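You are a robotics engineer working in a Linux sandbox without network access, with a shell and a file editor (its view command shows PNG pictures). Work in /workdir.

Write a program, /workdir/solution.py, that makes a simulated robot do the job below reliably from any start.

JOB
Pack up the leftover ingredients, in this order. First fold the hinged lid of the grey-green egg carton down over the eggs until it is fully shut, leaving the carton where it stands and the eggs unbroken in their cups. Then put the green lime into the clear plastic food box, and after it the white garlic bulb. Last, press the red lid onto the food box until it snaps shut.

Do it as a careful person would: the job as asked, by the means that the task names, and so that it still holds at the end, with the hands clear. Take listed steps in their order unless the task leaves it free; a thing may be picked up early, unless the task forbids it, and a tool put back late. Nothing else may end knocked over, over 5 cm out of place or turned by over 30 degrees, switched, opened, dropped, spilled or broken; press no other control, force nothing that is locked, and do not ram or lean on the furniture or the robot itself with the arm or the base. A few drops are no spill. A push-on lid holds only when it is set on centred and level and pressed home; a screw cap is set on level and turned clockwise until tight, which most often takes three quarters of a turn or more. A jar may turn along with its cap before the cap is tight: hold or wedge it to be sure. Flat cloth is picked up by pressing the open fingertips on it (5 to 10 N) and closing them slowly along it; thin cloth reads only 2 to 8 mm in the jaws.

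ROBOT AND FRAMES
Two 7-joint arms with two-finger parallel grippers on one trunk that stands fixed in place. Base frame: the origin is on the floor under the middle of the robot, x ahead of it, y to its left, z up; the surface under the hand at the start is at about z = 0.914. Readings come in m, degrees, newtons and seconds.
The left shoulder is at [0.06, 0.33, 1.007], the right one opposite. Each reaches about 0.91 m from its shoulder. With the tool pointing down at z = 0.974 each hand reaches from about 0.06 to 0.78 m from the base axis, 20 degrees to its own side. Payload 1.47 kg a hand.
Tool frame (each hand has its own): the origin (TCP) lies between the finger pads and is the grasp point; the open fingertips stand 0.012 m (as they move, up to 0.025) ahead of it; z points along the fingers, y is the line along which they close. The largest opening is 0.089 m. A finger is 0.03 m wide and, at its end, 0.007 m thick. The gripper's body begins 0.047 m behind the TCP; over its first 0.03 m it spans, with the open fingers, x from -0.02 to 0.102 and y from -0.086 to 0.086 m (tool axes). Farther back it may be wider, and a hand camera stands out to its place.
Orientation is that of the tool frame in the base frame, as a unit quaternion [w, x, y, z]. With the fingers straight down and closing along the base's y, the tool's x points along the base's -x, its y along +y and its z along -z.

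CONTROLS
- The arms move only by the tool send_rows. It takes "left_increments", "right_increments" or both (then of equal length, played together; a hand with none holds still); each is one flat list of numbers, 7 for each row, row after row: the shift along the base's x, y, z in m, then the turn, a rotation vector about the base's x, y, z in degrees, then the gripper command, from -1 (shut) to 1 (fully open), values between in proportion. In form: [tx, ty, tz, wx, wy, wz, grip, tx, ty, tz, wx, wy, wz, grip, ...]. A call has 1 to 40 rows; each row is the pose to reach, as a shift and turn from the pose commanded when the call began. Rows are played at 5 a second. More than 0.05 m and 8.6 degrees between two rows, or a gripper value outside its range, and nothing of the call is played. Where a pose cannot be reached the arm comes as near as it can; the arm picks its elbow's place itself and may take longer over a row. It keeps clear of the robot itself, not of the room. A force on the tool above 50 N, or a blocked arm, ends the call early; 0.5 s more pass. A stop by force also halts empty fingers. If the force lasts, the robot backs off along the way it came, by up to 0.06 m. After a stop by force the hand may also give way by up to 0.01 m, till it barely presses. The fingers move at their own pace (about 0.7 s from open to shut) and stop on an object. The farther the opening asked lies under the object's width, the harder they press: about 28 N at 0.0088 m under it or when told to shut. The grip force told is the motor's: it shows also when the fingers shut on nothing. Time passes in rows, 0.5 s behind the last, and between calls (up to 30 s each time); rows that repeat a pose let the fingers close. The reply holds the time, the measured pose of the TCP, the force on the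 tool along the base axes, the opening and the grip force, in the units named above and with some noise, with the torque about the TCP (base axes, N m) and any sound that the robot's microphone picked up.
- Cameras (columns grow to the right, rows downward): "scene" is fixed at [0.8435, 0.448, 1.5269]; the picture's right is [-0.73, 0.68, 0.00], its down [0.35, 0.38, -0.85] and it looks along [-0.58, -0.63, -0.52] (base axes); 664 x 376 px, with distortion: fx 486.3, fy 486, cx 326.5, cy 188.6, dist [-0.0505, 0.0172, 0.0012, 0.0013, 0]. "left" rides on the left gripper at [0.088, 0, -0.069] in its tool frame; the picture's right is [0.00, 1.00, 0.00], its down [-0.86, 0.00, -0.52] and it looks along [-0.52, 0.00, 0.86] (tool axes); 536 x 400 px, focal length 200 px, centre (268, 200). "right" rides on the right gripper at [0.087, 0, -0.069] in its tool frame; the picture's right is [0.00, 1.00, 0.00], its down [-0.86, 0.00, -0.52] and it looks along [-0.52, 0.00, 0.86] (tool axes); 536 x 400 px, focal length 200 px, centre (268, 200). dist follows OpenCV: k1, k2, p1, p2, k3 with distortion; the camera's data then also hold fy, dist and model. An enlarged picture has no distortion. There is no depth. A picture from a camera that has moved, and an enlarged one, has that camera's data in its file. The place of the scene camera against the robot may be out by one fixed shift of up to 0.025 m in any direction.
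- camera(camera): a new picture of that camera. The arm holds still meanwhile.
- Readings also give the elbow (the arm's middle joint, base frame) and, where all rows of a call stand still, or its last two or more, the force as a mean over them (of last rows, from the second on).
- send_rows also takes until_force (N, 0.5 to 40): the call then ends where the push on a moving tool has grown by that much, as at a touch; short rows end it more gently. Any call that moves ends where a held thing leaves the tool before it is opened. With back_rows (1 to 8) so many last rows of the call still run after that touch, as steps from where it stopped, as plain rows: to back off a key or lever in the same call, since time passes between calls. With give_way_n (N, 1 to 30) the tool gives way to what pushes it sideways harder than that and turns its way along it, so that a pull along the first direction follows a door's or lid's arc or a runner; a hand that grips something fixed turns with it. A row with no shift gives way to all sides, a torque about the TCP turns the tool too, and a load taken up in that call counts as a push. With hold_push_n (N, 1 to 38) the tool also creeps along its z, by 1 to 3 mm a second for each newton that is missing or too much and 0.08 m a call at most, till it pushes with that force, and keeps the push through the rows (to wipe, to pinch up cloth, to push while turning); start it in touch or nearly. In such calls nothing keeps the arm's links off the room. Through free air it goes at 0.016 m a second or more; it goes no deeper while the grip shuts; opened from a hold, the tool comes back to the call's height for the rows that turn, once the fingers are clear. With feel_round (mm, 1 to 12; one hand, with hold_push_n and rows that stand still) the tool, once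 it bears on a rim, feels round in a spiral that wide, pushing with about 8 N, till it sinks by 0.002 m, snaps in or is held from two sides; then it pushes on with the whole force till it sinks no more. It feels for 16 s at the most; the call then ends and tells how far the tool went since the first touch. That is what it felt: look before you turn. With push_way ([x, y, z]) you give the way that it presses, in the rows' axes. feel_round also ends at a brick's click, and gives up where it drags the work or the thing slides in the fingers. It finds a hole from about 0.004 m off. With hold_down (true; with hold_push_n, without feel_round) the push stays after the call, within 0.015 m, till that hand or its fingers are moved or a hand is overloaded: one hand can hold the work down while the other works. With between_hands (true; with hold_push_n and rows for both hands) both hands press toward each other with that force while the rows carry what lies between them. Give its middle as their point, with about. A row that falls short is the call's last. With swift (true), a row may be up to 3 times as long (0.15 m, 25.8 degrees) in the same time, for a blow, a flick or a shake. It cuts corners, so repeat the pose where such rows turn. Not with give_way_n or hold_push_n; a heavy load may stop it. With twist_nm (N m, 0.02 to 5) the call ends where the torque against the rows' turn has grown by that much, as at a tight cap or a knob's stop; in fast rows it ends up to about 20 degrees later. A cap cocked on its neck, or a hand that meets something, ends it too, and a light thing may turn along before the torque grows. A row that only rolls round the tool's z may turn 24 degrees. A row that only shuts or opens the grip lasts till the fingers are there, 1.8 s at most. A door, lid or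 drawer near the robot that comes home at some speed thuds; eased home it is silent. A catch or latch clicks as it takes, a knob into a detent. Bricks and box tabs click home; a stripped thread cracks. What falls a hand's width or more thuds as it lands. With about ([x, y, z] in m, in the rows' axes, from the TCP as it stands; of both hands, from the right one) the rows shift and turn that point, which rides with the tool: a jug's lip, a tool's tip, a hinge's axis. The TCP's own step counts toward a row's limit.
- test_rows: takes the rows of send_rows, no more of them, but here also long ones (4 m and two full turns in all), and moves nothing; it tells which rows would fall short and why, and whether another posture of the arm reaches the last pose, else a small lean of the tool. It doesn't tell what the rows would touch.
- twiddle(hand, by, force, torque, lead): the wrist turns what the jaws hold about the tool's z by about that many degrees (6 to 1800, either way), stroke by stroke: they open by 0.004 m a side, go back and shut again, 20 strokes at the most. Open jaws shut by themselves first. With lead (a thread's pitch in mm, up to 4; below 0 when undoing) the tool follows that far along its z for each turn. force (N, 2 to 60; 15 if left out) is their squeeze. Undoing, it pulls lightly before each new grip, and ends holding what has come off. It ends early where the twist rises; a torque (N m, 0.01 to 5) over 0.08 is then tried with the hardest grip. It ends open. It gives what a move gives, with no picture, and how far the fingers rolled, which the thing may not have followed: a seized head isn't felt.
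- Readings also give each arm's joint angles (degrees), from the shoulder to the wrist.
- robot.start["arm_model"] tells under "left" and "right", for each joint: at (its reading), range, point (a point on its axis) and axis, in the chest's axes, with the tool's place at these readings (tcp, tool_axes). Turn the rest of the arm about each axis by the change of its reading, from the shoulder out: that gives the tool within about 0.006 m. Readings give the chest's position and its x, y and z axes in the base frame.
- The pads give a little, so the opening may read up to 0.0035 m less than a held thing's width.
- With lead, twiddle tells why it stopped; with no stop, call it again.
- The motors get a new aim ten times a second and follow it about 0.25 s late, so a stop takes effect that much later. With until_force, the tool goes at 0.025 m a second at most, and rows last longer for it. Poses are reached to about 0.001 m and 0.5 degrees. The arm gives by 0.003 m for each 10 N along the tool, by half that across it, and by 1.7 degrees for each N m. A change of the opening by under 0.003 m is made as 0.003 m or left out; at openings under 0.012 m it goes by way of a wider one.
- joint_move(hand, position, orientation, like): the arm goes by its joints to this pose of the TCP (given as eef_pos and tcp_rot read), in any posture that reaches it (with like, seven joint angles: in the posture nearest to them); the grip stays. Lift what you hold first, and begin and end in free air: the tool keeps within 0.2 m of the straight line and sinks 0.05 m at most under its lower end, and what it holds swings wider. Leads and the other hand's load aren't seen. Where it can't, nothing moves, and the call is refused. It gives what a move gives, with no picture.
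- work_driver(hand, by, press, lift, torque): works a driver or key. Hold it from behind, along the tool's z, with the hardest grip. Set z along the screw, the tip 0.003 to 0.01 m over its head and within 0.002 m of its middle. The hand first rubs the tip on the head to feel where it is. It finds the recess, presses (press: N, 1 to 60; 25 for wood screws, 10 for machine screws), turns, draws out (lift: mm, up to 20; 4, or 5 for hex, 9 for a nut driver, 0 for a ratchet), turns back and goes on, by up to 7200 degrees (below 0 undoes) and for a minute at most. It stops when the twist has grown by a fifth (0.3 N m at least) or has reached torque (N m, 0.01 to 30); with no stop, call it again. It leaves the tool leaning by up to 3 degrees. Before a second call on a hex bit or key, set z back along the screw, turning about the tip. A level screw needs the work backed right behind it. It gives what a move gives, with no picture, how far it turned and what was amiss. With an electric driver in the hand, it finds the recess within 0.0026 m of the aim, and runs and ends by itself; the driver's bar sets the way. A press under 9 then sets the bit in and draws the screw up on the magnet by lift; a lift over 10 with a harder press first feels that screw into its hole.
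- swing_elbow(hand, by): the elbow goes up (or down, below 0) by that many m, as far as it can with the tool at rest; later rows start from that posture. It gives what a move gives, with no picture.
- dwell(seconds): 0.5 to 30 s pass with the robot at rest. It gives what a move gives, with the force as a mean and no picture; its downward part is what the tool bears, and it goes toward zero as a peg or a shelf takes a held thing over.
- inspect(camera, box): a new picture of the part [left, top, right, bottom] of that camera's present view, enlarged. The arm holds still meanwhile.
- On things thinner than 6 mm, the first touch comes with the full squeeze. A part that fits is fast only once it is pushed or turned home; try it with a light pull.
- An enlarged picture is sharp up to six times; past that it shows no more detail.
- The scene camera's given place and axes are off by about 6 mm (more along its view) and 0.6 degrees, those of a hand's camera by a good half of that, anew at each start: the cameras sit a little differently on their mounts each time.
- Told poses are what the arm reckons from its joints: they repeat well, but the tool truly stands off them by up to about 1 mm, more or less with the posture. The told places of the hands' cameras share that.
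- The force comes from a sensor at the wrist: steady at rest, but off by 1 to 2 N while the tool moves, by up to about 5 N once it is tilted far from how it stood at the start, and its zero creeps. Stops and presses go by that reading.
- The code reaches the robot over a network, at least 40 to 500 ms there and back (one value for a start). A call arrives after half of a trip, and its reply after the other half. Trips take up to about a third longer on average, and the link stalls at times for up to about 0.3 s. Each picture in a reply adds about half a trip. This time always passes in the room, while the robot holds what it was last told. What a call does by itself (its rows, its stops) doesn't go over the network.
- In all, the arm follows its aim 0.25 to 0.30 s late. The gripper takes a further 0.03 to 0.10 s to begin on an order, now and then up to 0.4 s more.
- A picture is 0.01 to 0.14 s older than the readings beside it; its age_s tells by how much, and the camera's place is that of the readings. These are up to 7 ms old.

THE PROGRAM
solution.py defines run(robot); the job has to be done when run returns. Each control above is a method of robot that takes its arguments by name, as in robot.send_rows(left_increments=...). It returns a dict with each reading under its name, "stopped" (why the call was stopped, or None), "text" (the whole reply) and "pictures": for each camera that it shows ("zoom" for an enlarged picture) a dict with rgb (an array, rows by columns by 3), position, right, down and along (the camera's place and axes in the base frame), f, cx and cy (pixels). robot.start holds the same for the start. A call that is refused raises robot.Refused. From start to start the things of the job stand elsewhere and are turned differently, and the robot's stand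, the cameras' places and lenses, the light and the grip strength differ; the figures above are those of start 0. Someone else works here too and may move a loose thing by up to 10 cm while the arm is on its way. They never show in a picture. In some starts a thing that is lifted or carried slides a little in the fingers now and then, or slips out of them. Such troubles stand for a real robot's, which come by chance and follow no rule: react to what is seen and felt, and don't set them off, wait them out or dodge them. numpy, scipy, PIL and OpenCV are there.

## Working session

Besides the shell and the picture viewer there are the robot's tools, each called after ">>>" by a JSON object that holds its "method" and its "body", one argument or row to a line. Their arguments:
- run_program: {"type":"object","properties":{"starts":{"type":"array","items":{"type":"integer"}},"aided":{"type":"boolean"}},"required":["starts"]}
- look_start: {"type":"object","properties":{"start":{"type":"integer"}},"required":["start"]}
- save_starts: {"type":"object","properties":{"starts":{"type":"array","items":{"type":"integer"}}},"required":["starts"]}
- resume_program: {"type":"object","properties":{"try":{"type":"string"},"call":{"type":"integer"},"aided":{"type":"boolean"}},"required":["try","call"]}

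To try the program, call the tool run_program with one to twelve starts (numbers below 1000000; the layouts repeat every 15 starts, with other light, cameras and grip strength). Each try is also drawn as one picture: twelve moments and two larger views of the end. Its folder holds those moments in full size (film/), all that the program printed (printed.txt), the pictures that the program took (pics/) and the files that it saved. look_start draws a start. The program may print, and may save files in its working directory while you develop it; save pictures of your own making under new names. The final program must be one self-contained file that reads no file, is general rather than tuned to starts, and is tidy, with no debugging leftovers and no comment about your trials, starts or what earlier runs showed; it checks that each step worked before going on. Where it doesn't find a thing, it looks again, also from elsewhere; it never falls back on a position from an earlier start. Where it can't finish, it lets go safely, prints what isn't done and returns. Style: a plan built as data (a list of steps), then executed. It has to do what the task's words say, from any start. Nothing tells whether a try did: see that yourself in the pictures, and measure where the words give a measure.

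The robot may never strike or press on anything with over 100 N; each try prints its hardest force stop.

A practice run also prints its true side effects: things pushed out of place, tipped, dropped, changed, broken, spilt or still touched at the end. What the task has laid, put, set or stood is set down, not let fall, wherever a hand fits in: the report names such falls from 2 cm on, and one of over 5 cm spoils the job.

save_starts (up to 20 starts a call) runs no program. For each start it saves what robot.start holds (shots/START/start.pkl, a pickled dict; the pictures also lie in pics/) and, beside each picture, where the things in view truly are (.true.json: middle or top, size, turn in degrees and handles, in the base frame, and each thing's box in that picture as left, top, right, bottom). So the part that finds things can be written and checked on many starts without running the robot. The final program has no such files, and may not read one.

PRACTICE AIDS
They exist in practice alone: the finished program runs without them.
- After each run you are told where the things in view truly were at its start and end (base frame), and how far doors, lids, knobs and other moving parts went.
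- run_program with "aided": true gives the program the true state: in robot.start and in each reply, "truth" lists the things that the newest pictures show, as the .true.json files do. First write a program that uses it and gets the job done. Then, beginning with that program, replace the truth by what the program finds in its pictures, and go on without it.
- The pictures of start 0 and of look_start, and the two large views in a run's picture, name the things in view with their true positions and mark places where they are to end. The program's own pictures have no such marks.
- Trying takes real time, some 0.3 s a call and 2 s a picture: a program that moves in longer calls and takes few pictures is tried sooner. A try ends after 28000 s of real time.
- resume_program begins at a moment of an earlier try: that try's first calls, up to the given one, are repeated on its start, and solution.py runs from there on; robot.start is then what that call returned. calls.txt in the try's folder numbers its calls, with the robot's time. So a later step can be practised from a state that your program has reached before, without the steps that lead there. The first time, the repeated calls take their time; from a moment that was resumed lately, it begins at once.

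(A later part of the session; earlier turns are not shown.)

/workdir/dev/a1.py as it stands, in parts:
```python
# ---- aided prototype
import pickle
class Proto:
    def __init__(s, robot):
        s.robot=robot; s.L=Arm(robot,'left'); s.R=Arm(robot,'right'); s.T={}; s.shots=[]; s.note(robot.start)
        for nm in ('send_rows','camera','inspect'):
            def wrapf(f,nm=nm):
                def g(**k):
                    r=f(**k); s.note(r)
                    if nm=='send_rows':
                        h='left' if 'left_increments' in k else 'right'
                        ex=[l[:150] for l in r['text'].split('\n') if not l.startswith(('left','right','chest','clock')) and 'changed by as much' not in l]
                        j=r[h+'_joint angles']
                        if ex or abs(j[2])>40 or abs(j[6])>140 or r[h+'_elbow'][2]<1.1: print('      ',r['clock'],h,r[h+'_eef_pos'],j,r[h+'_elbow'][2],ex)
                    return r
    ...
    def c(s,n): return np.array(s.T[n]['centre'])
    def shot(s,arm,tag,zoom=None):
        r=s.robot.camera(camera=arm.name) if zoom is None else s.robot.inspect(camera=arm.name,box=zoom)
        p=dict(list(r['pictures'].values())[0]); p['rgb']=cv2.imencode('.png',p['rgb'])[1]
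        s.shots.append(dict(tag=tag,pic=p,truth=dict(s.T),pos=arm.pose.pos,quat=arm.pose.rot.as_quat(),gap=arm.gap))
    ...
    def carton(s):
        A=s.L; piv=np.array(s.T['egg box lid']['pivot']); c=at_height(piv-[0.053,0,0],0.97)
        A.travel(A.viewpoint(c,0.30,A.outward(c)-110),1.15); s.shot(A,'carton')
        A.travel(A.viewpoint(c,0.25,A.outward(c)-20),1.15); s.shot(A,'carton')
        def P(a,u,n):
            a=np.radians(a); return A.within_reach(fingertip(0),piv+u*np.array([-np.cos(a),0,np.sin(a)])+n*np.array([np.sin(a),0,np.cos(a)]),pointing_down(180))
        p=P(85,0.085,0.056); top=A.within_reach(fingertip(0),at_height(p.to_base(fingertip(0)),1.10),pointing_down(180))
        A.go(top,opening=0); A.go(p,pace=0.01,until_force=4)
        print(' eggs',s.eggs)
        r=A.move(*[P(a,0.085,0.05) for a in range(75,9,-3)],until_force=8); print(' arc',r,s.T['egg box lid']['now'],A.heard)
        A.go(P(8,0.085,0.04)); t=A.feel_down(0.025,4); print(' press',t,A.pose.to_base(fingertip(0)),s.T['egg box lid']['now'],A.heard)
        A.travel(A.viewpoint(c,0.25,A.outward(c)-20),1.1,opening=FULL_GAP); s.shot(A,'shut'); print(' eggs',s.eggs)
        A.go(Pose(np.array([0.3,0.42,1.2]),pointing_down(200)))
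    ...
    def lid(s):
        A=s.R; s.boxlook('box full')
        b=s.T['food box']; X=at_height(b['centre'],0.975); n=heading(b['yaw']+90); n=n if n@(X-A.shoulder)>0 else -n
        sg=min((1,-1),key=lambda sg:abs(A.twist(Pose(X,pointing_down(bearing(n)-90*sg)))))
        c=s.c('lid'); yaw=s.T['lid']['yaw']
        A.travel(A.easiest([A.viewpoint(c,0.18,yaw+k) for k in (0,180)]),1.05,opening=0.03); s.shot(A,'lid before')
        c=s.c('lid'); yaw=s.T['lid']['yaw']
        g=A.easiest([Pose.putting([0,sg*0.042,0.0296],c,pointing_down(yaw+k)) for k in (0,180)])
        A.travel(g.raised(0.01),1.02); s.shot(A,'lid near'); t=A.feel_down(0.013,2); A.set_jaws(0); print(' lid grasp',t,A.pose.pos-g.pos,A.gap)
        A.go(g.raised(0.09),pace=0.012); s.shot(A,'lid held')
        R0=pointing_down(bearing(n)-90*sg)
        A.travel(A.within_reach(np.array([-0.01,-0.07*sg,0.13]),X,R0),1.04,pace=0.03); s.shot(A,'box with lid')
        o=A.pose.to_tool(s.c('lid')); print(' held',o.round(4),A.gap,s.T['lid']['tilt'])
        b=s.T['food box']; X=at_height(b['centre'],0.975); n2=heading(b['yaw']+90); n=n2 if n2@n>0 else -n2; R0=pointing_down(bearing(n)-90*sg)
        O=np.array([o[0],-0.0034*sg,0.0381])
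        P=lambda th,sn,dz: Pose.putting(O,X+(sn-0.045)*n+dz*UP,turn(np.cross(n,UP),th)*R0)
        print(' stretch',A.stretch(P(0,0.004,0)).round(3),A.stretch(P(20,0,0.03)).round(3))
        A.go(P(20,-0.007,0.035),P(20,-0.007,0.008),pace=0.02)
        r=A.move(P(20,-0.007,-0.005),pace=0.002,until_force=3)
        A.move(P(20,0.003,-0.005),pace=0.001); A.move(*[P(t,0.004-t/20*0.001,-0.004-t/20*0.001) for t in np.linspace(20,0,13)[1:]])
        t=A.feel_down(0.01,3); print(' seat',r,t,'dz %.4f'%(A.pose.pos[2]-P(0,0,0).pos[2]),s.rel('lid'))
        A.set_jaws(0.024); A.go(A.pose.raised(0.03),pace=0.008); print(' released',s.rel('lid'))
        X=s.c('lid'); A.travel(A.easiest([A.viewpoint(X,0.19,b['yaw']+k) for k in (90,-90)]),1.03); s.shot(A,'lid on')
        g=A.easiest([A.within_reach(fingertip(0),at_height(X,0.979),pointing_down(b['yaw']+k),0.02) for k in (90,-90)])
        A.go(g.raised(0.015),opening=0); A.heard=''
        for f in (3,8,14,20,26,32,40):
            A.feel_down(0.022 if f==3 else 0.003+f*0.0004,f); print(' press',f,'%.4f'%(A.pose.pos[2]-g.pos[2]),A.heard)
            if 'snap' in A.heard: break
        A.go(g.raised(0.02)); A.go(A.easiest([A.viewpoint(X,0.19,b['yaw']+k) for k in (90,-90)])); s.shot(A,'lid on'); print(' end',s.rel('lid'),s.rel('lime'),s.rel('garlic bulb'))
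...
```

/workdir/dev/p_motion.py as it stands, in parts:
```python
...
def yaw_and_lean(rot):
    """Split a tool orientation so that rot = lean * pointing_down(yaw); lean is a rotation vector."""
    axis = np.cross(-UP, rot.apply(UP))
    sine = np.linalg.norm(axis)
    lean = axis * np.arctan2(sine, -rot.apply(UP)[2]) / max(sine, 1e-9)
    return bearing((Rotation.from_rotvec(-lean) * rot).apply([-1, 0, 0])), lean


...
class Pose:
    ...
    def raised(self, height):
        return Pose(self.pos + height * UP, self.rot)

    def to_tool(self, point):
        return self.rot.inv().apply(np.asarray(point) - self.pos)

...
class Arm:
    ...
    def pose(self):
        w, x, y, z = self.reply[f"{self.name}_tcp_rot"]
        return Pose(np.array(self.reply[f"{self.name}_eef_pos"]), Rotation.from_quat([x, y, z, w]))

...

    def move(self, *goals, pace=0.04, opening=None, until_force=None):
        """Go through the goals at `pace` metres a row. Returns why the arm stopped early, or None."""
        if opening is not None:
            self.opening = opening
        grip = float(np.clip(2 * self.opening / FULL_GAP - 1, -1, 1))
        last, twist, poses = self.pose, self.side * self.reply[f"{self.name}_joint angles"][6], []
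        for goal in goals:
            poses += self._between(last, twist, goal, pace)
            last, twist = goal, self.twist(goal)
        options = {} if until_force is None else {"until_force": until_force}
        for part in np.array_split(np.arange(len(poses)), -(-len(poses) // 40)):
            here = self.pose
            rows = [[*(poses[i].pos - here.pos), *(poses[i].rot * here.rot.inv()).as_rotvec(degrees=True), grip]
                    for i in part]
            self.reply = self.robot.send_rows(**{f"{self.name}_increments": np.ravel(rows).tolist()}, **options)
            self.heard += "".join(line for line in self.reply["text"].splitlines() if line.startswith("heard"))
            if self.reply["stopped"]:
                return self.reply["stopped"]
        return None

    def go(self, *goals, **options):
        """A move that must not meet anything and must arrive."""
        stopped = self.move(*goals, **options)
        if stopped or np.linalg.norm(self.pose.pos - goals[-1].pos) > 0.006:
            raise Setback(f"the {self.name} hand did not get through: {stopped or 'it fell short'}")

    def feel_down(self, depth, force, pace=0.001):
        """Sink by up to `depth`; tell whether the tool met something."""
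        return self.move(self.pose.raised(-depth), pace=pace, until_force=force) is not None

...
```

```bash
cd /workdir; python3 - <<'E'
s=open('dev/p_motion.py').read()
s=s.replace('''        stopped = self.move(*goals, **options)
        if stopped or np.linalg.norm(self.pose.pos - goals[-1].pos) > 0.006:
''','''        stopped = self.move(*goals, **options)
        if not stopped and np.linalg.norm(self.pose.pos - goals[-1].pos) > 0.002:
            stopped = self.move(goals[-1], **options)
        if stopped or np.linalg.norm(self.pose.pos - goals[-1].pos) > 0.006:
''')
open('dev/p_motion.py','w').write(s)
s=open('dev/a1.py').read()
s=s.replace("s.shot(A,'lid held')","s.shot(A,'lid held'); print(' lifted',A.pose.to_tool(s.c('lid')).round(4),s.T['lid']['tilt'])")
s=s.replace("A.gap,s.T['lid']['tilt'])","A.gap,s.T['lid']['tilt'],'lean',np.degrees(np.linalg.norm(yaw_and_lean(A.pose.rot)[1])).round())")
s=s.replace("print(' eggs',s.eggs)\n        r=","r=").replace("; print(' eggs',s.eggs)","")
s=s.replace("print(' press',f,","'snap' in A.heard and print(' press',f,").replace("if ex or abs","if (ex and 'heard' not in ex[0]) or abs")
open('dev/a1.py','w').write(s)
E
cat dev/p_motion.py dev/a1.py > solution.py
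```

```text
(no output)
```

>>> {"method": "run_program", "body": {
  "starts": [1,3,6,8,9,14],
  "aided": true
}}

```text
start 1: the program ran to its end; ended at 166 s after 80 calls; force stops 0; side effects: none; picture: runs/013_start1/film.png
truly, at the start (base frame, m): egg box lid middle [0.593, 0.18, 1.007], turned to 75.0 degrees (shut 0.0, open 150.0); lime middle [0.588, -0.416, 0.937], turned -10.0 degrees; food box middle [0.701, -0.092, 0.944], turned 94.0 degrees; garlic bulb middle [0.583, -0.057, 0.94], turned -141.0 degrees; egg middle [0.505, 0.18, 0.947], turned 180.0 degrees; egg middle [0.505, 0.231, 0.947], turned 180.0 degrees; egg middle [0.555, 0.18, 0.947], turned 180.0 degrees; egg box middle [0.53, 0.18, 0.931], turned -90.0 degrees; egg middle [0.555, 0.231, 0.947], turned 180.0 degrees; lid middle [0.462, -0.1, 0.922], turned -90.0 degrees
truly, at the end (base frame, m): egg box lid middle [0.53, 0.18, 0.973], turned to -0.0 degrees (shut 0.0, open 150.0); food box middle [0.703, -0.087, 0.944], turned 93.0 degrees; lid middle [0.703, -0.087, 0.973], turned -87.0 degrees; burner cap middle [0.92, -0.198, 0.929], turned -90.0 degrees; egg box middle [0.53, 0.18, 0.931], turned -90.0 degrees; oval serving platter middle [0.982, 0.114, 0.996], turned -97.0 degrees; big wooden board middle [1.007, 0.099, 0.96], turned -90.0 degrees; wok side grate middle [1.058, -0.197, 0.927], turned -90.0 degrees
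truly, parts that move: egg box lid turns from 0 (shut) to 150 (open) degrees: 75 at the start, -0 to 75 on the way, -0 at the end
 arc None -0.0 heard: click
 press True [0.50510311 0.18014881 0.9843416 ] -0.0 heard: click
 grasp lime None 0.0445 lean 0.0 [ 0.     -0.0001  0.0156]
 held [-0.0003  0.      0.0161] 0.0445
 set None True dz 0.0010 lime e -34 n -0 z 0.943 dyaw 89 tilt 13 | box [0.701, -0.092] 95.0
 open lime e -35 n -4 z 0.941 dyaw 88 tilt 0 | box [0.701, -0.094] 95.0
 up lime e -35 n -4 z 0.941 dyaw 88 tilt 0 | box [0.701, -0.094] 95.0 lime e -35 n -4 z 0.941 dyaw 88 tilt 0 | box [0.701, -0.094] 95.0
 grasp garlic bulb None 0.0557 lean 0.0 [-0.0001  0.0004  0.009 ]
 held [-0.0005  0.0013  0.0092] 0.0557
 set None True dz 0.0022 garlic bulb e 30 n 1 z 0.946 dyaw -31 tilt 15 | box [0.701, -0.092] 94.0
 open garlic bulb e 35 n -2 z 0.944 dyaw -30 tilt 0 | box [0.7, -0.088] 94.0
 up garlic bulb e 35 n -1 z 0.944 dyaw -30 tilt 0 | box [0.7, -0.088] 94.0 lime e -41 n -3 z 0.941 dyaw 86 tilt 0 | box [0.7, -0.088] 94.0
 lid grasp True [ 0.001  -0.0007  0.0008] 0.012
 lifted [0.0003 0.0426 0.03  ] 1
 held [0.0002 0.0433 0.0295] 0.012 22 lean 22.0
 stretch 0.626 0.538
 seat None True dz -0.0067 lid e -0 n -1 z 0.976 dyaw 0 tilt 1 | box [0.703, -0.088] 94.0
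 released lid e 0 n 0 z 0.975 dyaw 1 tilt 0 | box [0.703, -0.088] 93.0
 press 14 0.0007 heard: snap
 end lid e 0 n 0 z 0.973 dyaw 0 tilt 0 | box [0.703, -0.087] 93.0 lime e -41 n -3 z 0.941 dyaw 86 tilt 0 | box [0.703, -0.087] 93.0 garlic bulb e 34 n -3 z 0.944 dyaw -30 tilt 0 | box [0.703, -0.087] 93.0

start 3: the program crashed; ended at 153 s after 80 calls; force stops 0; side effects: none; picture: runs/013_start3/film.png
truly, at the start (base frame, m): egg box lid middle [0.593, 0.13, 1.007], turned to 75.0 degrees (shut 0.0, open 150.0); lime middle [0.635, -0.381, 0.937], turned -85.0 degrees; food box middle [0.629, -0.1, 0.944], turned -177.0 degrees; garlic bulb middle [0.667, -0.485, 0.94], turned -143.0 degrees; lid middle [0.42, -0.092, 0.922], turned -90.0 degrees; egg middle [0.505, 0.13, 0.947], turned 180.0 degrees; egg middle [0.505, 0.181, 0.947], turned 180.0 degrees
truly, at the end (base frame, m): egg box lid middle [0.53, 0.13, 0.973], turned to -0.0 degrees (shut 0.0, open 150.0); food box middle [0.625, -0.096, 0.944], turned -177.0 degrees; lid middle [0.625, -0.096, 0.973], turned -177.0 degrees; egg box middle [0.53, 0.13, 0.931], turned -90.0 degrees; burner cap middle [0.92, -0.248, 0.929], turned -90.0 degrees; oval serving platter middle [0.982, 0.064, 0.996], turned -97.0 degrees; big wooden board middle [1.007, 0.049, 0.96], turned -90.0 degrees
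truly, parts that move: egg box lid turns from 0 (shut) to 150 (open) degrees: 75 at the start, -0 to 75 on the way, -0 at the end
 arc None -0.0 heard: click
 press True [0.50470297 0.1296001  0.98434155] -0.0 heard: click
       39.3 right [0.5, -0.2915, 1.2657] [41.7, 11.4, -47.6, 54.6, 9.3, 117.4, -91.0] 1.2871 []
 grasp lime None 0.0447 lean 0.0 [ 0.0007 -0.0004  0.0143]
 held [ 0.0014 -0.0005  0.0127] 0.0447
 set None True dz 0.0024 lime e 35 n 0 z 0.942 dyaw -89 tilt 9 | box [0.629, -0.1] -177.0
 open lime e 35 n -2 z 0.942 dyaw -89 tilt 10 | box [0.626, -0.1] -177.0
 up lime e 39 n -0 z 0.941 dyaw -90 tilt 0 | box [0.626, -0.1] -177.0 lime e 39 n -0 z 0.941 dyaw -90 tilt 0 | box [0.626, -0.1] -177.0
 grasp garlic bulb None 0.0545 lean 0.0 [-0.0003  0.0005  0.0097]
 held [-0.0018 -0.0025  0.0178] 0.0512
 set None True dz 0.0078 garlic bulb e -31 n 1 z 0.948 dyaw -54 tilt 27 | box [0.626, -0.1] -177.0
 open garlic bulb e -43 n 2 z 0.944 dyaw -52 tilt 0 | box [0.627, -0.1] -177.0
 up garlic bulb e -42 n 2 z 0.944 dyaw -52 tilt 0 | box [0.628, -0.1] -177.0 lime e 39 n -0 z 0.941 dyaw -90 tilt 0 | box [0.628, -0.1] -177.0
 lid grasp True [ 1.e-04 -4.e-04 -1.e-04] 0.012
 lifted [ 0.0006 -0.0437  0.0289] 0
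 held [ 0.     -0.0428  0.0292] 0.012 8 lean 8.0
 stretch 0.583 0.57
 seat None True dz -0.0094 lid e 0 n 0 z 0.975 dyaw 0 tilt 0 | box [0.628, -0.095] -177.0
 released lid e -0 n -1 z 0.975 dyaw 1 tilt 0 | box [0.628, -0.095] -177.0
 press 26 -0.0023 heard: snap
Traceback (most recent call last):
  File "solution.py", line 303, in run
    s.carton(); s.survey(); s.fruit('lime',0.929,0.035); s.fruit('garlic bulb',0.927,0.031); s.lid()
                                                                                             ~~~~~^^
  File "solution.py", line 299, in lid
    A.go(g.raised(0.02)); A.go(A.easiest([A.viewpoint(X,0.19,b['yaw']+k) for k in (90,-90)])); s.shot(A,'lid on'); print(' end',s.rel('lid'),s.rel('lime'),s.rel('garlic bulb'))
    ~~~~^^^^^^^^^^^^^^^^
  File "solution.py", line 168, in go
    raise Setback(f"the {self.name} hand did not get through: {stopped or 'it fell short'}")
<run_path>.Setback: the right hand did not get through: it fell short

start 6: the program ran to its end; ended at 180 s after 81 calls; force stops 0; side effects: none; picture: runs/013_start6/film.png
truly, at the start (base frame, m): egg box lid middle [0.593, 0.13, 1.007], turned to 75.0 degrees (shut 0.0, open 150.0); lime middle [0.538, -0.449, 0.937], turned -105.0 degrees; food box middle [0.61, -0.205, 0.944], turned -133.0 degrees; garlic bulb middle [0.714, -0.377, 0.94], turned 63.0 degrees; lid middle [0.42, -0.185, 0.922], turned -90.0 degrees
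truly, at the end (base frame, m): egg box lid middle [0.53, 0.13, 0.973], turned to -0.0 degrees (shut 0.0, open 150.0); food box middle [0.614, -0.207, 0.944], turned -133.0 degrees; lid middle [0.614, -0.207, 0.973], turned -133.0 degrees; egg box middle [0.53, 0.13, 0.931], turned -90.0 degrees; burner cap middle [0.92, -0.248, 0.929], turned -90.0 degrees
truly, parts that move: egg box lid turns from 0 (shut) to 150 (open) degrees: 75 at the start, -0 to 75 on the way, -0 at the end
box [0.608, -0.207] -133.0
 open garlic bulb e -34 n -3 z 0.944 dyaw -22 tilt 0 | box [0.611, -0.204] -133.0
 up garlic bulb e -34 n -3 z 0.944 dyaw -22 tilt 0 | box [0.611, -0.204] -133.0 lime e 42 n 1 z 0.941 dyaw 89 tilt 0 | box [0.611, -0.204] -133.0
 lid grasp True [1.e-04 2.e-04 8.e-04] 0.0121
 lifted [-0.001   0.0426  0.0294] 1
       139.3 right [0.6634, -0.2468, 1.1084] [31.9, 33.8, -44.0, 55.2, 24.3, 95.2, -50.3] 1.23 []
 held [-0.0008  0.0429  0.0306] 0.0121 3 lean 3.0
 stretch 0.534 0.497
       142.8 right [0.5658, -0.1613, 1.02] [71.7, 6.8, -48.3, 106.3, -15.5, 62.1, -16.6] 1.2941 []
       145.1 right [0.5664, -0.1613, 1.0066] [71.0, 7.5, -48.1, 107.8, -14.6, 60.2, -16.9] 1.293 []
       148.0 right [0.573, -0.1676, 1.0071] [70.0, 8.0, -48.2, 107.5, -13.9, 59.2, -18.1] 1.292 []
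       151.3 right [0.5847, -0.1778, 1.0092] [56.3, 18.7, -47.4, 92.7, 13.9, 74.7, -40.4] 1.273 []
       153.9 right [0.5849, -0.1779, 1.0044] [56.3, 18.8, -47.2, 93.4, 13.9, 73.9, -40.4] 1.273 []
 seat None True dz -0.0087 lid e 0 n 0 z 0.975 dyaw 0 tilt 0 | box [0.616, -0.207] -133.0
       155.2 right [0.5849, -0.1778, 1.0044] [56.3, 18.8, -47.2, 93.4, 13.9, 73.9, -40.4] 1.273 []
       156.9 right [0.5838, -0.1782, 1.0346] [55.6, 18.0, -47.0, 89.2, 13.0, 78.4, -39.8] 1.275 []
 released lid e 0 n 0 z 0.975 dyaw 0 tilt 0 | box [0.616, -0.207] -133.0
       160.4 right [0.5943, -0.1858, 1.0962] [57.7, 26.0, -59.8, 73.9, 22.1, 92.2, 44.6] 1.2588 []
       162.5 right [0.6165, -0.2074, 1.0178] [56.4, 29.5, -59.3, 83.8, 25.8, 81.2, 39.3] 1.249 []
       167.1 right [0.6163, -0.2082, 1.0032] [56.8, 29.5, -59.0, 86.2, 25.9, 78.8, 39.1] 1.249 []
       169.7 right [0.6172, -0.2079, 1.0036] [56.9, 29.4, -58.9, 86.4, 25.7, 78.3, 39.1] 1.249 []
       172.4 right [0.6172, -0.2078, 1.0031] [57.2, 29.0, -58.9, 87.0, 25.7, 77.6, 39.1] 1.25 []
       175.7 right [0.6172, -0.2078, 1.0017] [57.2, 28.8, -58.8, 87.6, 25.8, 76.8, 39.0] 1.251 ['heard: snap']
 press 20 -0.0016 heard: snap
       176.8 right [0.615, -0.2064, 1.0045] [56.4, 29.8, -58.2, 85.2, 24.8, 79.8, 39.9] 1.2479 []
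       177.9 right [0.6163, -0.2062, 1.0231] [55.7, 28.7, -58.2, 83.2, 24.7, 81.5, 40.2] 1.2512 []
       179.2 right [0.5945, -0.1879, 1.0965] [57.0, 25.1, -58.5, 74.4, 21.2, 91.5, 45.0] 1.261 []
 end lid e 0 n 0 z 0.973 dyaw 0 tilt 0 | box [0.614, -0.207] -133.0 lime e 42 n 1 z 0.941 dyaw -89 tilt 0 | box [0.614, -0.207] -133.0 garlic bulb e -35 n -3 z 0.944 dyaw -22 tilt 0 | box [0.614, -0.207] -133.0

start 8: the program crashed; ended at 55 s after 29 calls; force stops 0; side effects: none; picture: runs/013_start8/film.png
truly, at the start (base frame, m): egg box lid middle [0.543, 0.23, 1.007], turned to 75.0 degrees (shut 0.0, open 150.0); lime middle [0.665, -0.019, 0.937], turned 66.0 degrees; food box middle [0.523, 0.036, 0.944], turned 82.0 degrees; garlic bulb middle [0.51, -0.151, 0.94], turned -15.0 degrees; lid middle [0.37, 0.0, 0.922], turned -90.0 degrees; egg middle [0.455, 0.23, 0.947], turned 180.0 degrees; egg middle [0.455, 0.281, 0.947], turned 180.0 degrees; egg middle [0.505, 0.23, 0.947], turned 180.0 degrees; egg box middle [0.48, 0.23, 0.931], turned -90.0 degrees; egg middle [0.505, 0.281, 0.947], turned 180.0 degrees
truly, at the end (base frame, m): egg box lid middle [0.48, 0.23, 0.973], turned to -0.0 degrees (shut 0.0, open 150.0); lime middle [0.667, -0.019, 0.937], turned 62.0 degrees; food box middle [0.523, 0.036, 0.944], turned 82.0 degrees; burner cap middle [0.87, -0.148, 0.929], turned -90.0 degrees; lid middle [0.37, 0.0, 0.922], turned -90.0 degrees; egg box middle [0.48, 0.23, 0.931], turned -90.0 degrees; big wooden board middle [0.957, 0.149, 0.96], turned -90.0 degrees; wok side grate middle [1.008, -0.147, 0.927], turned -90.0 degrees; centre grate middle [1.007, 0.15, 0.927], turned -90.0 degrees
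truly, parts that move: egg box lid turns from 0 (shut) to 150 (open) degrees: 75 at the start, -0 to 75 on the way, -0 at the end
 arc None -0.0 heard: click
 press True [0.45484555 0.22990297 0.98414199] -0.0 heard: click
 grasp lime stopped in row 9 (right hand): the force on the tool changed by as much as was asked; the commanded pose now lies on the row's line, as far along as the tool got 0.0353 lean 9.0 [-0.0022 -0.0009  0.0358]
       55.1 right [0.6636, -0.0203, 1.0008] [28.2, 36.2, -1.7, 63.0, 1.0, 72.1, -39.1] 1.2121 ['stopped in row 3 (right hand): the held thing left the tool; the commanded pose is now the measured one']
Traceback (most recent call last):
  File "solution.py", line 303, in run
    s.carton(); s.survey(); s.fruit('lime',0.929,0.035); s.fruit('garlic bulb',0.927,0.031); s.lid()
                            ~~~~~~~^^^^^^^^^^^^^^^^^^^^
  File "solution.py", line 259, in fruit
    A.go(g.raised(0.09),pace=0.015)
    ~~~~^^^^^^^^^^^^^^^^^^^^^^^^^^^
  File "solution.py", line 168, in go
    raise Setback(f"the {self.name} hand did not get through: {stopped or 'it fell short'}")
<run_path>.Setback: the right hand did not get through: stopped in row 3 (right hand): the held thing left the tool; the commanded pose is now the measured one

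start 9: the program ran to its end; ended at 156 s after 80 calls; force stops 0; side effects: none; picture: runs/013_start9/film.png
truly, at the start (base frame, m): egg box lid middle [0.493, 0.13, 1.007], turned to 75.0 degrees (shut 0.0, open 150.0); lime middle [0.489, -0.462, 0.937], turned -105.0 degrees; food box middle [0.388, -0.051, 0.944], turned 1.0 degrees; garlic bulb middle [0.497, -0.146, 0.94], turned -84.0 degrees; egg middle [0.405, 0.13, 0.947], turned 180.0 degrees; lid middle [0.239, -0.15, 0.922], turned -90.0 degrees; egg middle [0.405, 0.18, 0.947], turned 180.0 degrees; egg middle [0.455, 0.13, 0.947], turned 180.0 degrees; egg box middle [0.43, 0.13, 0.931], turned -90.0 degrees; egg middle [0.455, 0.18, 0.947], turned 180.0 degrees
truly, at the end (base frame, m): egg box lid middle [0.43, 0.13, 0.973], turned to -0.0 degrees (shut 0.0, open 150.0); food box middle [0.389, -0.047, 0.944], turned 1.0 degrees; lid middle [0.389, -0.047, 0.973], turned -179.0 degrees; egg box middle [0.43, 0.13, 0.931], turned -90.0 degrees
truly, parts that move: egg box lid turns from 0 (shut) to 150 (open) degrees: 75 at the start, -0 to 75 on the way, -0 at the end
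 arc None -0.0 heard: click
 press True [0.40505148 0.13004852 0.98424146] -0.0 heard: click
       30.2 right [0.4257, -0.1016, 1.2649] [67.5, 6.8, -41.2, 59.1, 4.7, 115.7, -124.0] 1.2929 []
       33.1 right [0.4995, -0.2912, 1.265] [48.8, 12.8, -58.3, 55.2, 12.7, 117.5, -93.0] 1.2871 []
 grasp lime None 0.0449 lean 0.0 [0.0003 0.0003 0.0162]
 held [ 0.0002 -0.      0.016 ] 0.0444
 set None True dz 0.0012 lime e -34 n -0 z 0.942 dyaw -90 tilt 10 | box [0.388, -0.051] 1.0
 open lime e -37 n -0 z 0.941 dyaw 88 tilt 0 | box [0.387, -0.051] 1.0
 up lime e -37 n -0 z 0.941 dyaw 88 tilt 0 | box [0.387, -0.051] 1.0 lime e -37 n -0 z 0.941 dyaw 88 tilt 0 | box [0.387, -0.051] 1.0
 grasp garlic bulb None 0.0564 lean 0.0 [-0.0006 -0.0002  0.0102]
 held [-0.0004  0.0003  0.01  ] 0.0564
 set None True dz 0.0029 garlic bulb e 32 n 0 z 0.946 dyaw 47 tilt 10 | box [0.387, -0.051] 1.0
 open garlic bulb e 33 n 0 z 0.944 dyaw 46 tilt 2 | box [0.391, -0.051] 1.0
 up garlic bulb e 33 n 0 z 0.944 dyaw 46 tilt 0 | box [0.391, -0.051] 1.0 lime e -43 n -0 z 0.941 dyaw -90 tilt 0 | box [0.391, -0.051] 1.0
 lid grasp True [7.0e-04 1.1e-03 1.0e-04] 0.012
 lifted [-0.0013 -0.0427  0.0295] 0
 held [-0.0003 -0.0433  0.0293] 0.012 0 lean 0.0
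 stretch 0.42 0.384
 seat None True dz -0.0092 lid e 0 n 0 z 0.975 dyaw 0 tilt 0 | box [0.39, -0.046] 1.0
 released lid e 0 n 0 z 0.975 dyaw 0 tilt 0 | box [0.39, -0.046] 1.0
 press 20 -0.0019 heard: snap
 end lid e 0 n 0 z 0.973 dyaw 0 tilt 0 | box [0.389, -0.047] 1.0 lime e -43 n -0 z 0.941 dyaw -89 tilt 0 | box [0.389, -0.047] 1.0 garlic bulb e 33 n 0 z 0.944 dyaw 46 tilt 0 | box [0.389, -0.047] 1.0

start 14: the program crashed; ended at 167 s after 79 calls; force stops 0; side effects: none; picture: runs/013_start14/film.png
truly, at the start (base frame, m): egg box lid middle [0.543, 0.13, 1.007], turned to 75.0 degrees (shut 0.0, open 150.0); lime middle [0.457, -0.408, 0.937], turned -89.0 degrees; food box middle [0.621, -0.287, 0.944], turned -69.0 degrees; garlic bulb middle [0.551, -0.469, 0.94], turned -121.0 degrees; egg middle [0.455, 0.13, 0.947], turned 180.0 degrees; lid middle [0.37, -0.315, 0.922], turned -90.0 degrees; egg middle [0.455, 0.18, 0.947], turned 180.0 degrees; egg middle [0.505, 0.13, 0.947], turned 180.0 degrees; egg box middle [0.48, 0.13, 0.931], turned -90.0 degrees; egg middle [0.505, 0.18, 0.947], turned 180.0 degrees
truly, at the end (base frame, m): egg box lid middle [0.48, 0.13, 0.973], turned to -0.0 degrees (shut 0.0, open 150.0); food box middle [0.623, -0.288, 0.944], turned -69.0 degrees; lid middle [0.623, -0.288, 0.973], turned 111.0 degrees; burner cap middle [0.87, -0.248, 0.929], turned -90.0 degrees; wok side grate middle [1.007, -0.247, 0.927], turned -90.0 degrees; egg box middle [0.48, 0.13, 0.931], turned -90.0 degrees
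truly, parts that move: egg box lid turns from 0 (shut) to 150 (open) degrees: 75 at the start, -0 to 75 on the way, -0 at the end
 arc None -0.0 heard: click
 press True [0.45435148 0.12934852 0.98384146] -0.0 heard: click
       35.8 right [0.4996, -0.2915, 1.265] [41.1, 10.9, -46.4, 55.1, 8.7, 117.1, -90.7] 1.2881 []
 grasp lime None 0.0444 lean 0.0 [0.0003 0.0001 0.0148]
 held [ 0.002  -0.0015  0.014 ] 0.0444
 set None True dz 0.0020 lime e -35 n -0 z 0.942 dyaw -90 tilt 9 | box [0.621, -0.287] -69.0
 open lime e -36 n 2 z 0.942 dyaw -90 tilt 10 | box [0.62, -0.285] -69.0
 up lime e -39 n -0 z 0.941 dyaw 89 tilt 0 | box [0.62, -0.285] -69.0 lime e -39 n -0 z 0.941 dyaw 89 tilt 0 | box [0.62, -0.285] -69.0
 grasp garlic bulb None 0.0557 lean 0.0 [0.0009 0.     0.0097]
 held [-0.     -0.0005  0.0103] 0.0557
 set None True dz 0.0019 garlic bulb e 31 n 1 z 0.946 dyaw -31 tilt 10 | box [0.62, -0.285] -69.0
 open garlic bulb e 33 n 1 z 0.944 dyaw -28 tilt 0 | box [0.621, -0.288] -69.0
 up garlic bulb e 33 n 1 z 0.944 dyaw -28 tilt 0 | box [0.621, -0.288] -69.0 lime e -42 n -0 z 0.941 dyaw 89 tilt 0 | box [0.621, -0.288] -69.0
 lid grasp True [0.0011 0.     0.0004] 0.0119
 lifted [-0.0002 -0.0427  0.0294] 0
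 held [-0.0028 -0.0433  0.0311] 0.0119 6 lean 6.0
 stretch 0.518 0.434
 seat None True dz -0.0092 lid e 0 n 0 z 0.975 dyaw 0 tilt 1 | box [0.626, -0.287] -69.0
 released lid e 0 n 0 z 0.975 dyaw 0 tilt 0 | box [0.626, -0.287] -69.0
 press 26 -0.0025 heard: snap
Traceback (most recent call last):
  File "solution.py", line 303, in run
    s.carton(); s.survey(); s.fruit('lime',0.929,0.035); s.fruit('garlic bulb',0.927,0.031); s.lid()
                                                                                             ~~~~~^^
  File "solution.py", line 299, in lid
    A.go(g.raised(0.02)); A.go(A.easiest([A.viewpoint(X,0.19,b['yaw']+k) for k in (90,-90)])); s.shot(A,'lid on'); print(' end',s.rel('lid'),s.rel('lime'),s.rel('garlic bulb'))
    ~~~~^^^^^^^^^^^^^^^^
  File "solution.py", line 168, in go
    raise Setback(f"the {self.name} hand did not get through: {stopped or 'it fell short'}")
<run_path>.Setback: the right hand did not get through: it fell short
```

```bash
cd /workdir; for d in $(ls -d runs/* | tail -6); do echo $d; grep -v '^  File\|^    [A-Za-z~]\|^Trace' $d/printed.txt | cut -c1-170 | head -40; done
```

```text
runs/013_start1
 arc None -0.0 heard: click
 press True [0.50510311 0.18014881 0.9843416 ] -0.0 heard: click
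 grasp lime None 0.0445 lean 0.0 [ 0.     -0.0001  0.0156]
 held [-0.0003  0.      0.0161] 0.0445
 set None True dz 0.0010 lime e -34 n -0 z 0.943 dyaw 89 tilt 13 | box [0.701, -0.092] 95.0
 open lime e -35 n -4 z 0.941 dyaw 88 tilt 0 | box [0.701, -0.094] 95.0
 up lime e -35 n -4 z 0.941 dyaw 88 tilt 0 | box [0.701, -0.094] 95.0 lime e -35 n -4 z 0.941 dyaw 88 tilt 0 | box [0.701, -0.094] 95.0
 grasp garlic bulb None 0.0557 lean 0.0 [-0.0001  0.0004  0.009 ]
 held [-0.0005  0.0013  0.0092] 0.0557
 set None True dz 0.0022 garlic bulb e 30 n 1 z 0.946 dyaw -31 tilt 15 | box [0.701, -0.092] 94.0
 open garlic bulb e 35 n -2 z 0.944 dyaw -30 tilt 0 | box [0.7, -0.088] 94.0
 up garlic bulb e 35 n -1 z 0.944 dyaw -30 tilt 0 | box [0.7, -0.088] 94.0 lime e -41 n -3 z 0.941 dyaw 86 tilt 0 | box [0.7, -0.088] 94.0
 lid grasp True [ 0.001  -0.0007  0.0008] 0.012
 lifted [0.0003 0.0426 0.03  ] 1
 held [0.0002 0.0433 0.0295] 0.012 22 lean 22.0
 stretch 0.626 0.538
 seat None True dz -0.0067 lid e -0 n -1 z 0.976 dyaw 0 tilt 1 | box [0.703, -0.088] 94.0
 released lid e 0 n 0 z 0.975 dyaw 1 tilt 0 | box [0.703, -0.088] 93.0
 press 14 0.0007 heard: snap
 end lid e 0 n 0 z 0.973 dyaw 0 tilt 0 | box [0.703, -0.087] 93.0 lime e -41 n -3 z 0.941 dyaw 86 tilt 0 | box [0.703, -0.087] 93.0 garlic bulb e 34 n -3 z 0.944 dyaw -30
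runs/013_start14
 arc None -0.0 heard: click
 press True [0.45435148 0.12934852 0.98384146] -0.0 heard: click
       35.8 right [0.4996, -0.2915, 1.265] [41.1, 10.9, -46.4, 55.1, 8.7, 117.1, -90.7] 1.2881 []
 grasp lime None 0.0444 lean 0.0 [0.0003 0.0001 0.0148]
 held [ 0.002  -0.0015  0.014 ] 0.0444
 set None True dz 0.0020 lime e -35 n -0 z 0.942 dyaw -90 tilt 9 | box [0.621, -0.287] -69.0
 open lime e -36 n 2 z 0.942 dyaw -90 tilt 10 | box [0.62, -0.285] -69.0
 up lime e -39 n -0 z 0.941 dyaw 89 tilt 0 | box [0.62, -0.285] -69.0 lime e -39 n -0 z 0.941 dyaw 89 tilt 0 | box [0.62, -0.285] -69.0
 grasp garlic bulb None 0.0557 lean 0.0 [0.0009 0.     0.0097]
 held [-0.     -0.0005  0.0103] 0.0557
 set None True dz 0.0019 garlic bulb e 31 n 1 z 0.946 dyaw -31 tilt 10 | box [0.62, -0.285] -69.0
 open garlic bulb e 33 n 1 z 0.944 dyaw -28 tilt 0 | box [0.621, -0.288] -69.0
 up garlic bulb e 33 n 1 z 0.944 dyaw -28 tilt 0 | box [0.621, -0.288] -69.0 lime e -42 n -0 z 0.941 dyaw 89 tilt 0 | box [0.621, -0.288] -69.0
 lid grasp True [0.0011 0.     0.0004] 0.0119
 lifted [-0.0002 -0.0427  0.0294] 0
 held [-0.0028 -0.0433  0.0311] 0.0119 6 lean 6.0
 stretch 0.518 0.434
 seat None True dz -0.0092 lid e 0 n 0 z 0.975 dyaw 0 tilt 1 | box [0.626, -0.287] -69.0
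 released lid e 0 n 0 z 0.975 dyaw 0 tilt 0 | box [0.626, -0.287] -69.0
 press 26 -0.0025 heard: snap
                                                                                             ~~~~~^^
<run_path>.Setback: the right hand did not get through: it fell short
runs/013_start3
 arc None -0.0 heard: click
 press True [0.50470297 0.1296001  0.98434155] -0.0 heard: click
       39.3 right [0.5, -0.2915, 1.2657] [41.7, 11.4, -47.6, 54.6, 9.3, 117.4, -91.0] 1.2871 []
 grasp lime None 0.0447 lean 0.0 [ 0.0007 -0.0004  0.0143]
 held [ 0.0014 -0.0005  0.0127] 0.0447
 set None True dz 0.0024 lime e 35 n 0 z 0.942 dyaw -89 tilt 9 | box [0.629, -0.1] -177.0
 open lime e 35 n -2 z 0.942 dyaw -89 tilt 10 | box [0.626, -0.1] -177.0
 up lime e 39 n -0 z 0.941 dyaw -90 tilt 0 | box [0.626, -0.1] -177.0 lime e 39 n -0 z 0.941 dyaw -90 tilt 0 | box [0.626, -0.1] -177.0
 grasp garlic bulb None 0.0545 lean 0.0 [-0.0003  0.0005  0.0097]
 held [-0.0018 -0.0025  0.0178] 0.0512
 set None True dz 0.0078 garlic bulb e -31 n 1 z 0.948 dyaw -54 tilt 27 | box [0.626, -0.1] -177.0
 open garlic bulb e -43 n 2 z 0.944 dyaw -52 tilt 0 | box [0.627, -0.1] -177.0
 up garlic bulb e -42 n 2 z 0.944 dyaw -52 tilt 0 | box [0.628, -0.1] -177.0 lime e 39 n -0 z 0.941 dyaw -90 tilt 0 | box [0.628, -0.1] -177.0
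 lid grasp True [ 1.e-04 -4.e-04 -1.e-04] 0.012
 lifted [ 0.0006 -0.0437  0.0289] 0
 held [ 0.     -0.0428  0.0292] 0.012 8 lean 8.0
 stretch 0.583 0.57
 seat None True dz -0.0094 lid e 0 n 0 z 0.975 dyaw 0 tilt 0 | box [0.628, -0.095] -177.0
 released lid e -0 n -1 z 0.975 dyaw 1 tilt 0 | box [0.628, -0.095] -177.0
 press 26 -0.0023 heard: snap
                                                                                             ~~~~~^^
<run_path>.Setback: the right hand did not get through: it fell short
runs/013_start6
 arc None -0.0 heard: click
 press True [0.505      0.12959703 0.98394155] -0.0 heard: click
       46.8 right [0.4994, -0.2917, 1.2658] [41.0, 10.8, -46.2, 55.1, 8.7, 117.0, -90.6] 1.288 []
       62.7 right [0.5309, -0.4754, 1.0674] [25.3, 4.0, -44.2, 96.9, 2.8, 80.4, -94.4] 1.2968 []
       64.7 right [0.5378, -0.4489, 1.0068] [26.7, 3.7, -41.8, 107.1, 2.5, 69.8, -90.9] 1.2971 []
       68.4 right [0.5385, -0.4491, 0.9518] [30.8, 7.6, -46.9, 113.1, 6.6, 61.9, -93.9] 1.2931 []
       70.4 right [0.5383, -0.4488, 0.9521] [30.8, 7.8, -46.8, 112.9, 6.4, 62.3, -93.8] 1.292 []
 grasp lime None 0.045 lean 0.0 [-0.0003 -0.0002  0.0151]
       72.6 right [0.5379, -0.4486, 1.0417] [30.5, 3.7, -45.9, 101.5, 2.8, 76.0, -91.1] 1.297 []
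       76.9 right [0.588, -0.1849, 1.0955] [48.0, 19.2, -42.1, 76.1, 12.4, 89.6, 50.4] 1.2709 []
 held [-0.0007  0.0007  0.0155] 0.045
       79.0 right [0.5892, -0.2284, 1.031] [44.9, 24.5, -42.0, 79.6, 9.6, 89.4, 47.0] 1.2579 []
       82.7 right [0.5887, -0.229, 0.9643] [47.7, 25.5, -43.1, 90.2, 10.6, 78.5, 46.4] 1.2551 []
       85.8 right [0.5885, -0.2287, 0.9566] [47.7, 25.6, -42.8, 91.1, 10.7, 77.4, 46.4] 1.254 []
 set None True dz 0.0004 lime e 35 n 1 z 0.942 dyaw 89 tilt 8 | box [0.61, -0.205] -133.0
       87.2 right [0.5885, -0.2287, 0.9566] [47.7, 25.7, -42.8, 91.1, 10.7, 77.4, 46.4] 1.254 []
 open lime e 35 n -1 z 0.942 dyaw 89 tilt 5 | box [0.608, -0.207] -133.0
       90.0 right [0.589, -0.2284, 1.0313] [45.2, 24.9, -42.7, 79.1, 10.0, 89.9, 46.7] 1.256 []
 up lime e 37 n 0 z 0.941 dyaw 88 tilt 0 | box [0.608, -0.207] -133.0 lime e 37 n 0 z 0.941 dyaw 88 tilt 0 | box [0.608, -0.207] -133.0
 grasp garlic bulb None 0.0552 lean 5.0 [-0.0003 -0.0009  0.0092]
       105.9 right [0.5862, -0.1864, 1.0958] [47.1, 18.2, -40.6, 77.0, 11.9, 89.3, 51.0] 1.273 []
 held [-0.0004 -0.0002  0.0098] 0.0552
 set None True dz 0.0020 garlic bulb e -32 n -1 z 0.946 dyaw -27 tilt 12 | box [0.608, -0.207] -133.0
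 open garlic bulb e -34 n -3 z 0.944 dyaw -22 tilt 0 | box [0.611, -0.204] -133.0
 up garlic bulb e -34 n -3 z 0.944 dyaw -22 tilt 0 | box [0.611, -0.204] -133.0 lime e 42 n 1 z 0.941 dyaw 89 tilt 0 | box [0.611, -0.204] -133.0
 lid grasp True [1.e-04 2.e-04 8.e-04] 0.0121
 lifted [-0.001   0.0426  0.0294] 1
       139.3 right [0.6634, -0.2468, 1.1084] [31.9, 33.8, -44.0, 55.2, 24.3, 95.2, -50.3] 1.23 []
 held [-0.0008  0.0429  0.0306] 0.0121 3 lean 3.0
 stretch 0.534 0.497
       142.8 right [0.5658, -0.1613, 1.02] [71.7, 6.8, -48.3, 106.3, -15.5, 62.1, -16.6] 1.2941 []
       145.1 right [0.5664, -0.1613, 1.0066] [71.0, 7.5, -48.1, 107.8, -14.6, 60.2, -16.9] 1.293 []
       148.0 right [0.573, -0.1676, 1.0071] [70.0, 8.0, -48.2, 107.5, -13.9, 59.2, -18.1] 1.292 []
       151.3 right [0.5847, -0.1778, 1.0092] [56.3, 18.7, -47.4, 92.7, 13.9, 74.7, -40.4] 1.273 []
       153.9 right [0.5849, -0.1779, 1.0044] [56.3, 18.8, -47.2, 93.4, 13.9, 73.9, -40.4] 1.273 []
 seat None True dz -0.0087 lid e 0 n 0 z 0.975 dyaw 0 tilt 0 | box [0.616, -0.207] -133.0
       155.2 right [0.5849, -0.1778, 1.0044] [56.3, 18.8, -47.2, 93.4, 13.9, 73.9, -40.4] 1.273 []
       156.9 right [0.5838, -0.1782, 1.0346] [55.6, 18.0, -47.0, 89.2, 13.0, 78.4, -39.8] 1.275 []
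 released lid e 0 n 0 z 0.975 dyaw 0 tilt 0 | box [0.616, -0.207] -133.0
       160.4 right [0.5943, -0.1858, 1.0962] [57.7, 26.0, -59.8, 73.9, 22.1, 92.2, 44.6] 1.2588 []
runs/013_start8
 arc None -0.0 heard: click
 press True [0.45484555 0.22990297 0.98414199] -0.0 heard: click
 grasp lime stopped in row 9 (right hand): the force on the tool changed by as much as was asked; the commanded pose now lies on the row's line, as far along as the tool 
       55.1 right [0.6636, -0.0203, 1.0008] [28.2, 36.2, -1.7, 63.0, 1.0, 72.1, -39.1] 1.2121 ['stopped in row 3 (right hand): the held thing left the tool; the commanded
                            ~~~~~~~^^^^^^^^^^^^^^^^^^^^
<run_path>.Setback: the right hand did not get through: stopped in row 3 (right hand): the held thing left the tool; the commanded pose is now the measured one
runs/013_start9
 arc None -0.0 heard: click
 press True [0.40505148 0.13004852 0.98424146] -0.0 heard: click
       30.2 right [0.4257, -0.1016, 1.2649] [67.5, 6.8, -41.2, 59.1, 4.7, 115.7, -124.0] 1.2929 []
       33.1 right [0.4995, -0.2912, 1.265] [48.8, 12.8, -58.3, 55.2, 12.7, 117.5, -93.0] 1.2871 []
 grasp lime None 0.0449 lean 0.0 [0.0003 0.0003 0.0162]
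 held [ 0.0002 -0.      0.016 ] 0.0444
 set None True dz 0.0012 lime e -34 n -0 z 0.942 dyaw -90 tilt 10 | box [0.388, -0.051] 1.0
 open lime e -37 n -0 z 0.941 dyaw 88 tilt 0 | box [0.387, -0.051] 1.0
 up lime e -37 n -0 z 0.941 dyaw 88 tilt 0 | box [0.387, -0.051] 1.0 lime e -37 n -0 z 0.941 dyaw 88 tilt 0 | box [0.387, -0.051] 1.0
 grasp garlic bulb None 0.0564 lean 0.0 [-0.0006 -0.0002  0.0102]
 held [-0.0004  0.0003  0.01  ] 0.0564
 set None True dz 0.0029 garlic bulb e 32 n 0 z 0.946 dyaw 47 tilt 10 | box [0.387, -0.051] 1.0
 open garlic bulb e 33 n 0 z 0.944 dyaw 46 tilt 2 | box [0.391, -0.051] 1.0
 up garlic bulb e 33 n 0 z 0.944 dyaw 46 tilt 0 | box [0.391, -0.051] 1.0 lime e -43 n -0 z 0.941 dyaw -90 tilt 0 | box [0.391, -0.051] 1.0
 lid grasp True [7.0e-04 1.1e-03 1.0e-04] 0.012
 lifted [-0.0013 -0.0427  0.0295] 0
 held [-0.0003 -0.0433  0.0293] 0.012 0 lean 0.0
 stretch 0.42 0.384
 seat None True dz -0.0092 lid e 0 n 0 z 0.975 dyaw 0 tilt 0 | box [0.39, -0.046] 1.0
 released lid e 0 n 0 z 0.975 dyaw 0 tilt 0 | box [0.39, -0.046] 1.0
 press 20 -0.0019 heard: snap
 end lid e 0 n 0 z 0.973 dyaw 0 tilt 0 | box [0.389, -0.047] 1.0 lime e -43 n -0 z 0.941 dyaw -89 tilt 0 | box [0.389, -0.047] 1.0 garlic bulb e 33 n 0 z 0.944 dyaw 46 ti
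```

```bash
cd /workdir
python3 - <<'E'
s=open('dev/p_motion.py').read()
s=s.replace("def move(self, *goals, pace=0.04, opening=None, until_force=None):","def move(self, *goals, pace=0.04, opening=None, **options):")
s=s.replace('''        options = {} if until_force is None else {"until_force": until_force}\n''','')
s=s.replace('''        if not stopped and np.linalg.norm(self.pose.pos - goals[-1].pos) > 0.002:
            stopped = self.move(goals[-1], **options)
''','''        for _ in range(3):
            if not stopped and np.linalg.norm(self.pose.pos - goals[-1].pos) > 0.002:
                stopped = self.move(goals[-1], **options)
''')
open('dev/p_motion.py','w').write(s)
s=open('dev/a1.py').read()
s=s.replace("import pickle\n","import pickle\nLOG=open('log.txt','w')\ndef print(*a): LOG.write(' '.join(map(str,a))+'\\n'); LOG.flush()\n")
s=s.replace("abs(j[2])>40","abs(j[2])>70").replace("'lime',0.929","'lime',0.926").replace("'garlic bulb',0.927","'garlic bulb',0.924")
i=s.index("        for f in (3,8,14"); j=s.index("        A.go(g.raised(0.02));")
s=s[:i]+'''        A.feel_down(0.022,3)
        for f in (12,20,28,38):
            r=A.move(*[A.pose]*14,hold_push_n=f); print(' press',f,r,'%.4f'%(A.pose.pos[2]-g.pos[2]),A.reply['right_wrist_force'],A.heard)
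            if 'snap' in A.heard: break
        A.move(g.raised(0.02),pace=0.005); print(' after','%.4f'%(A.pose.pos[2]-g.pos[2]))
'''+s[j:]
open('dev/a1.py','w').write(s)
E
cat dev/p_motion.py dev/a1.py > solution.py
```

```text
(no output)
```

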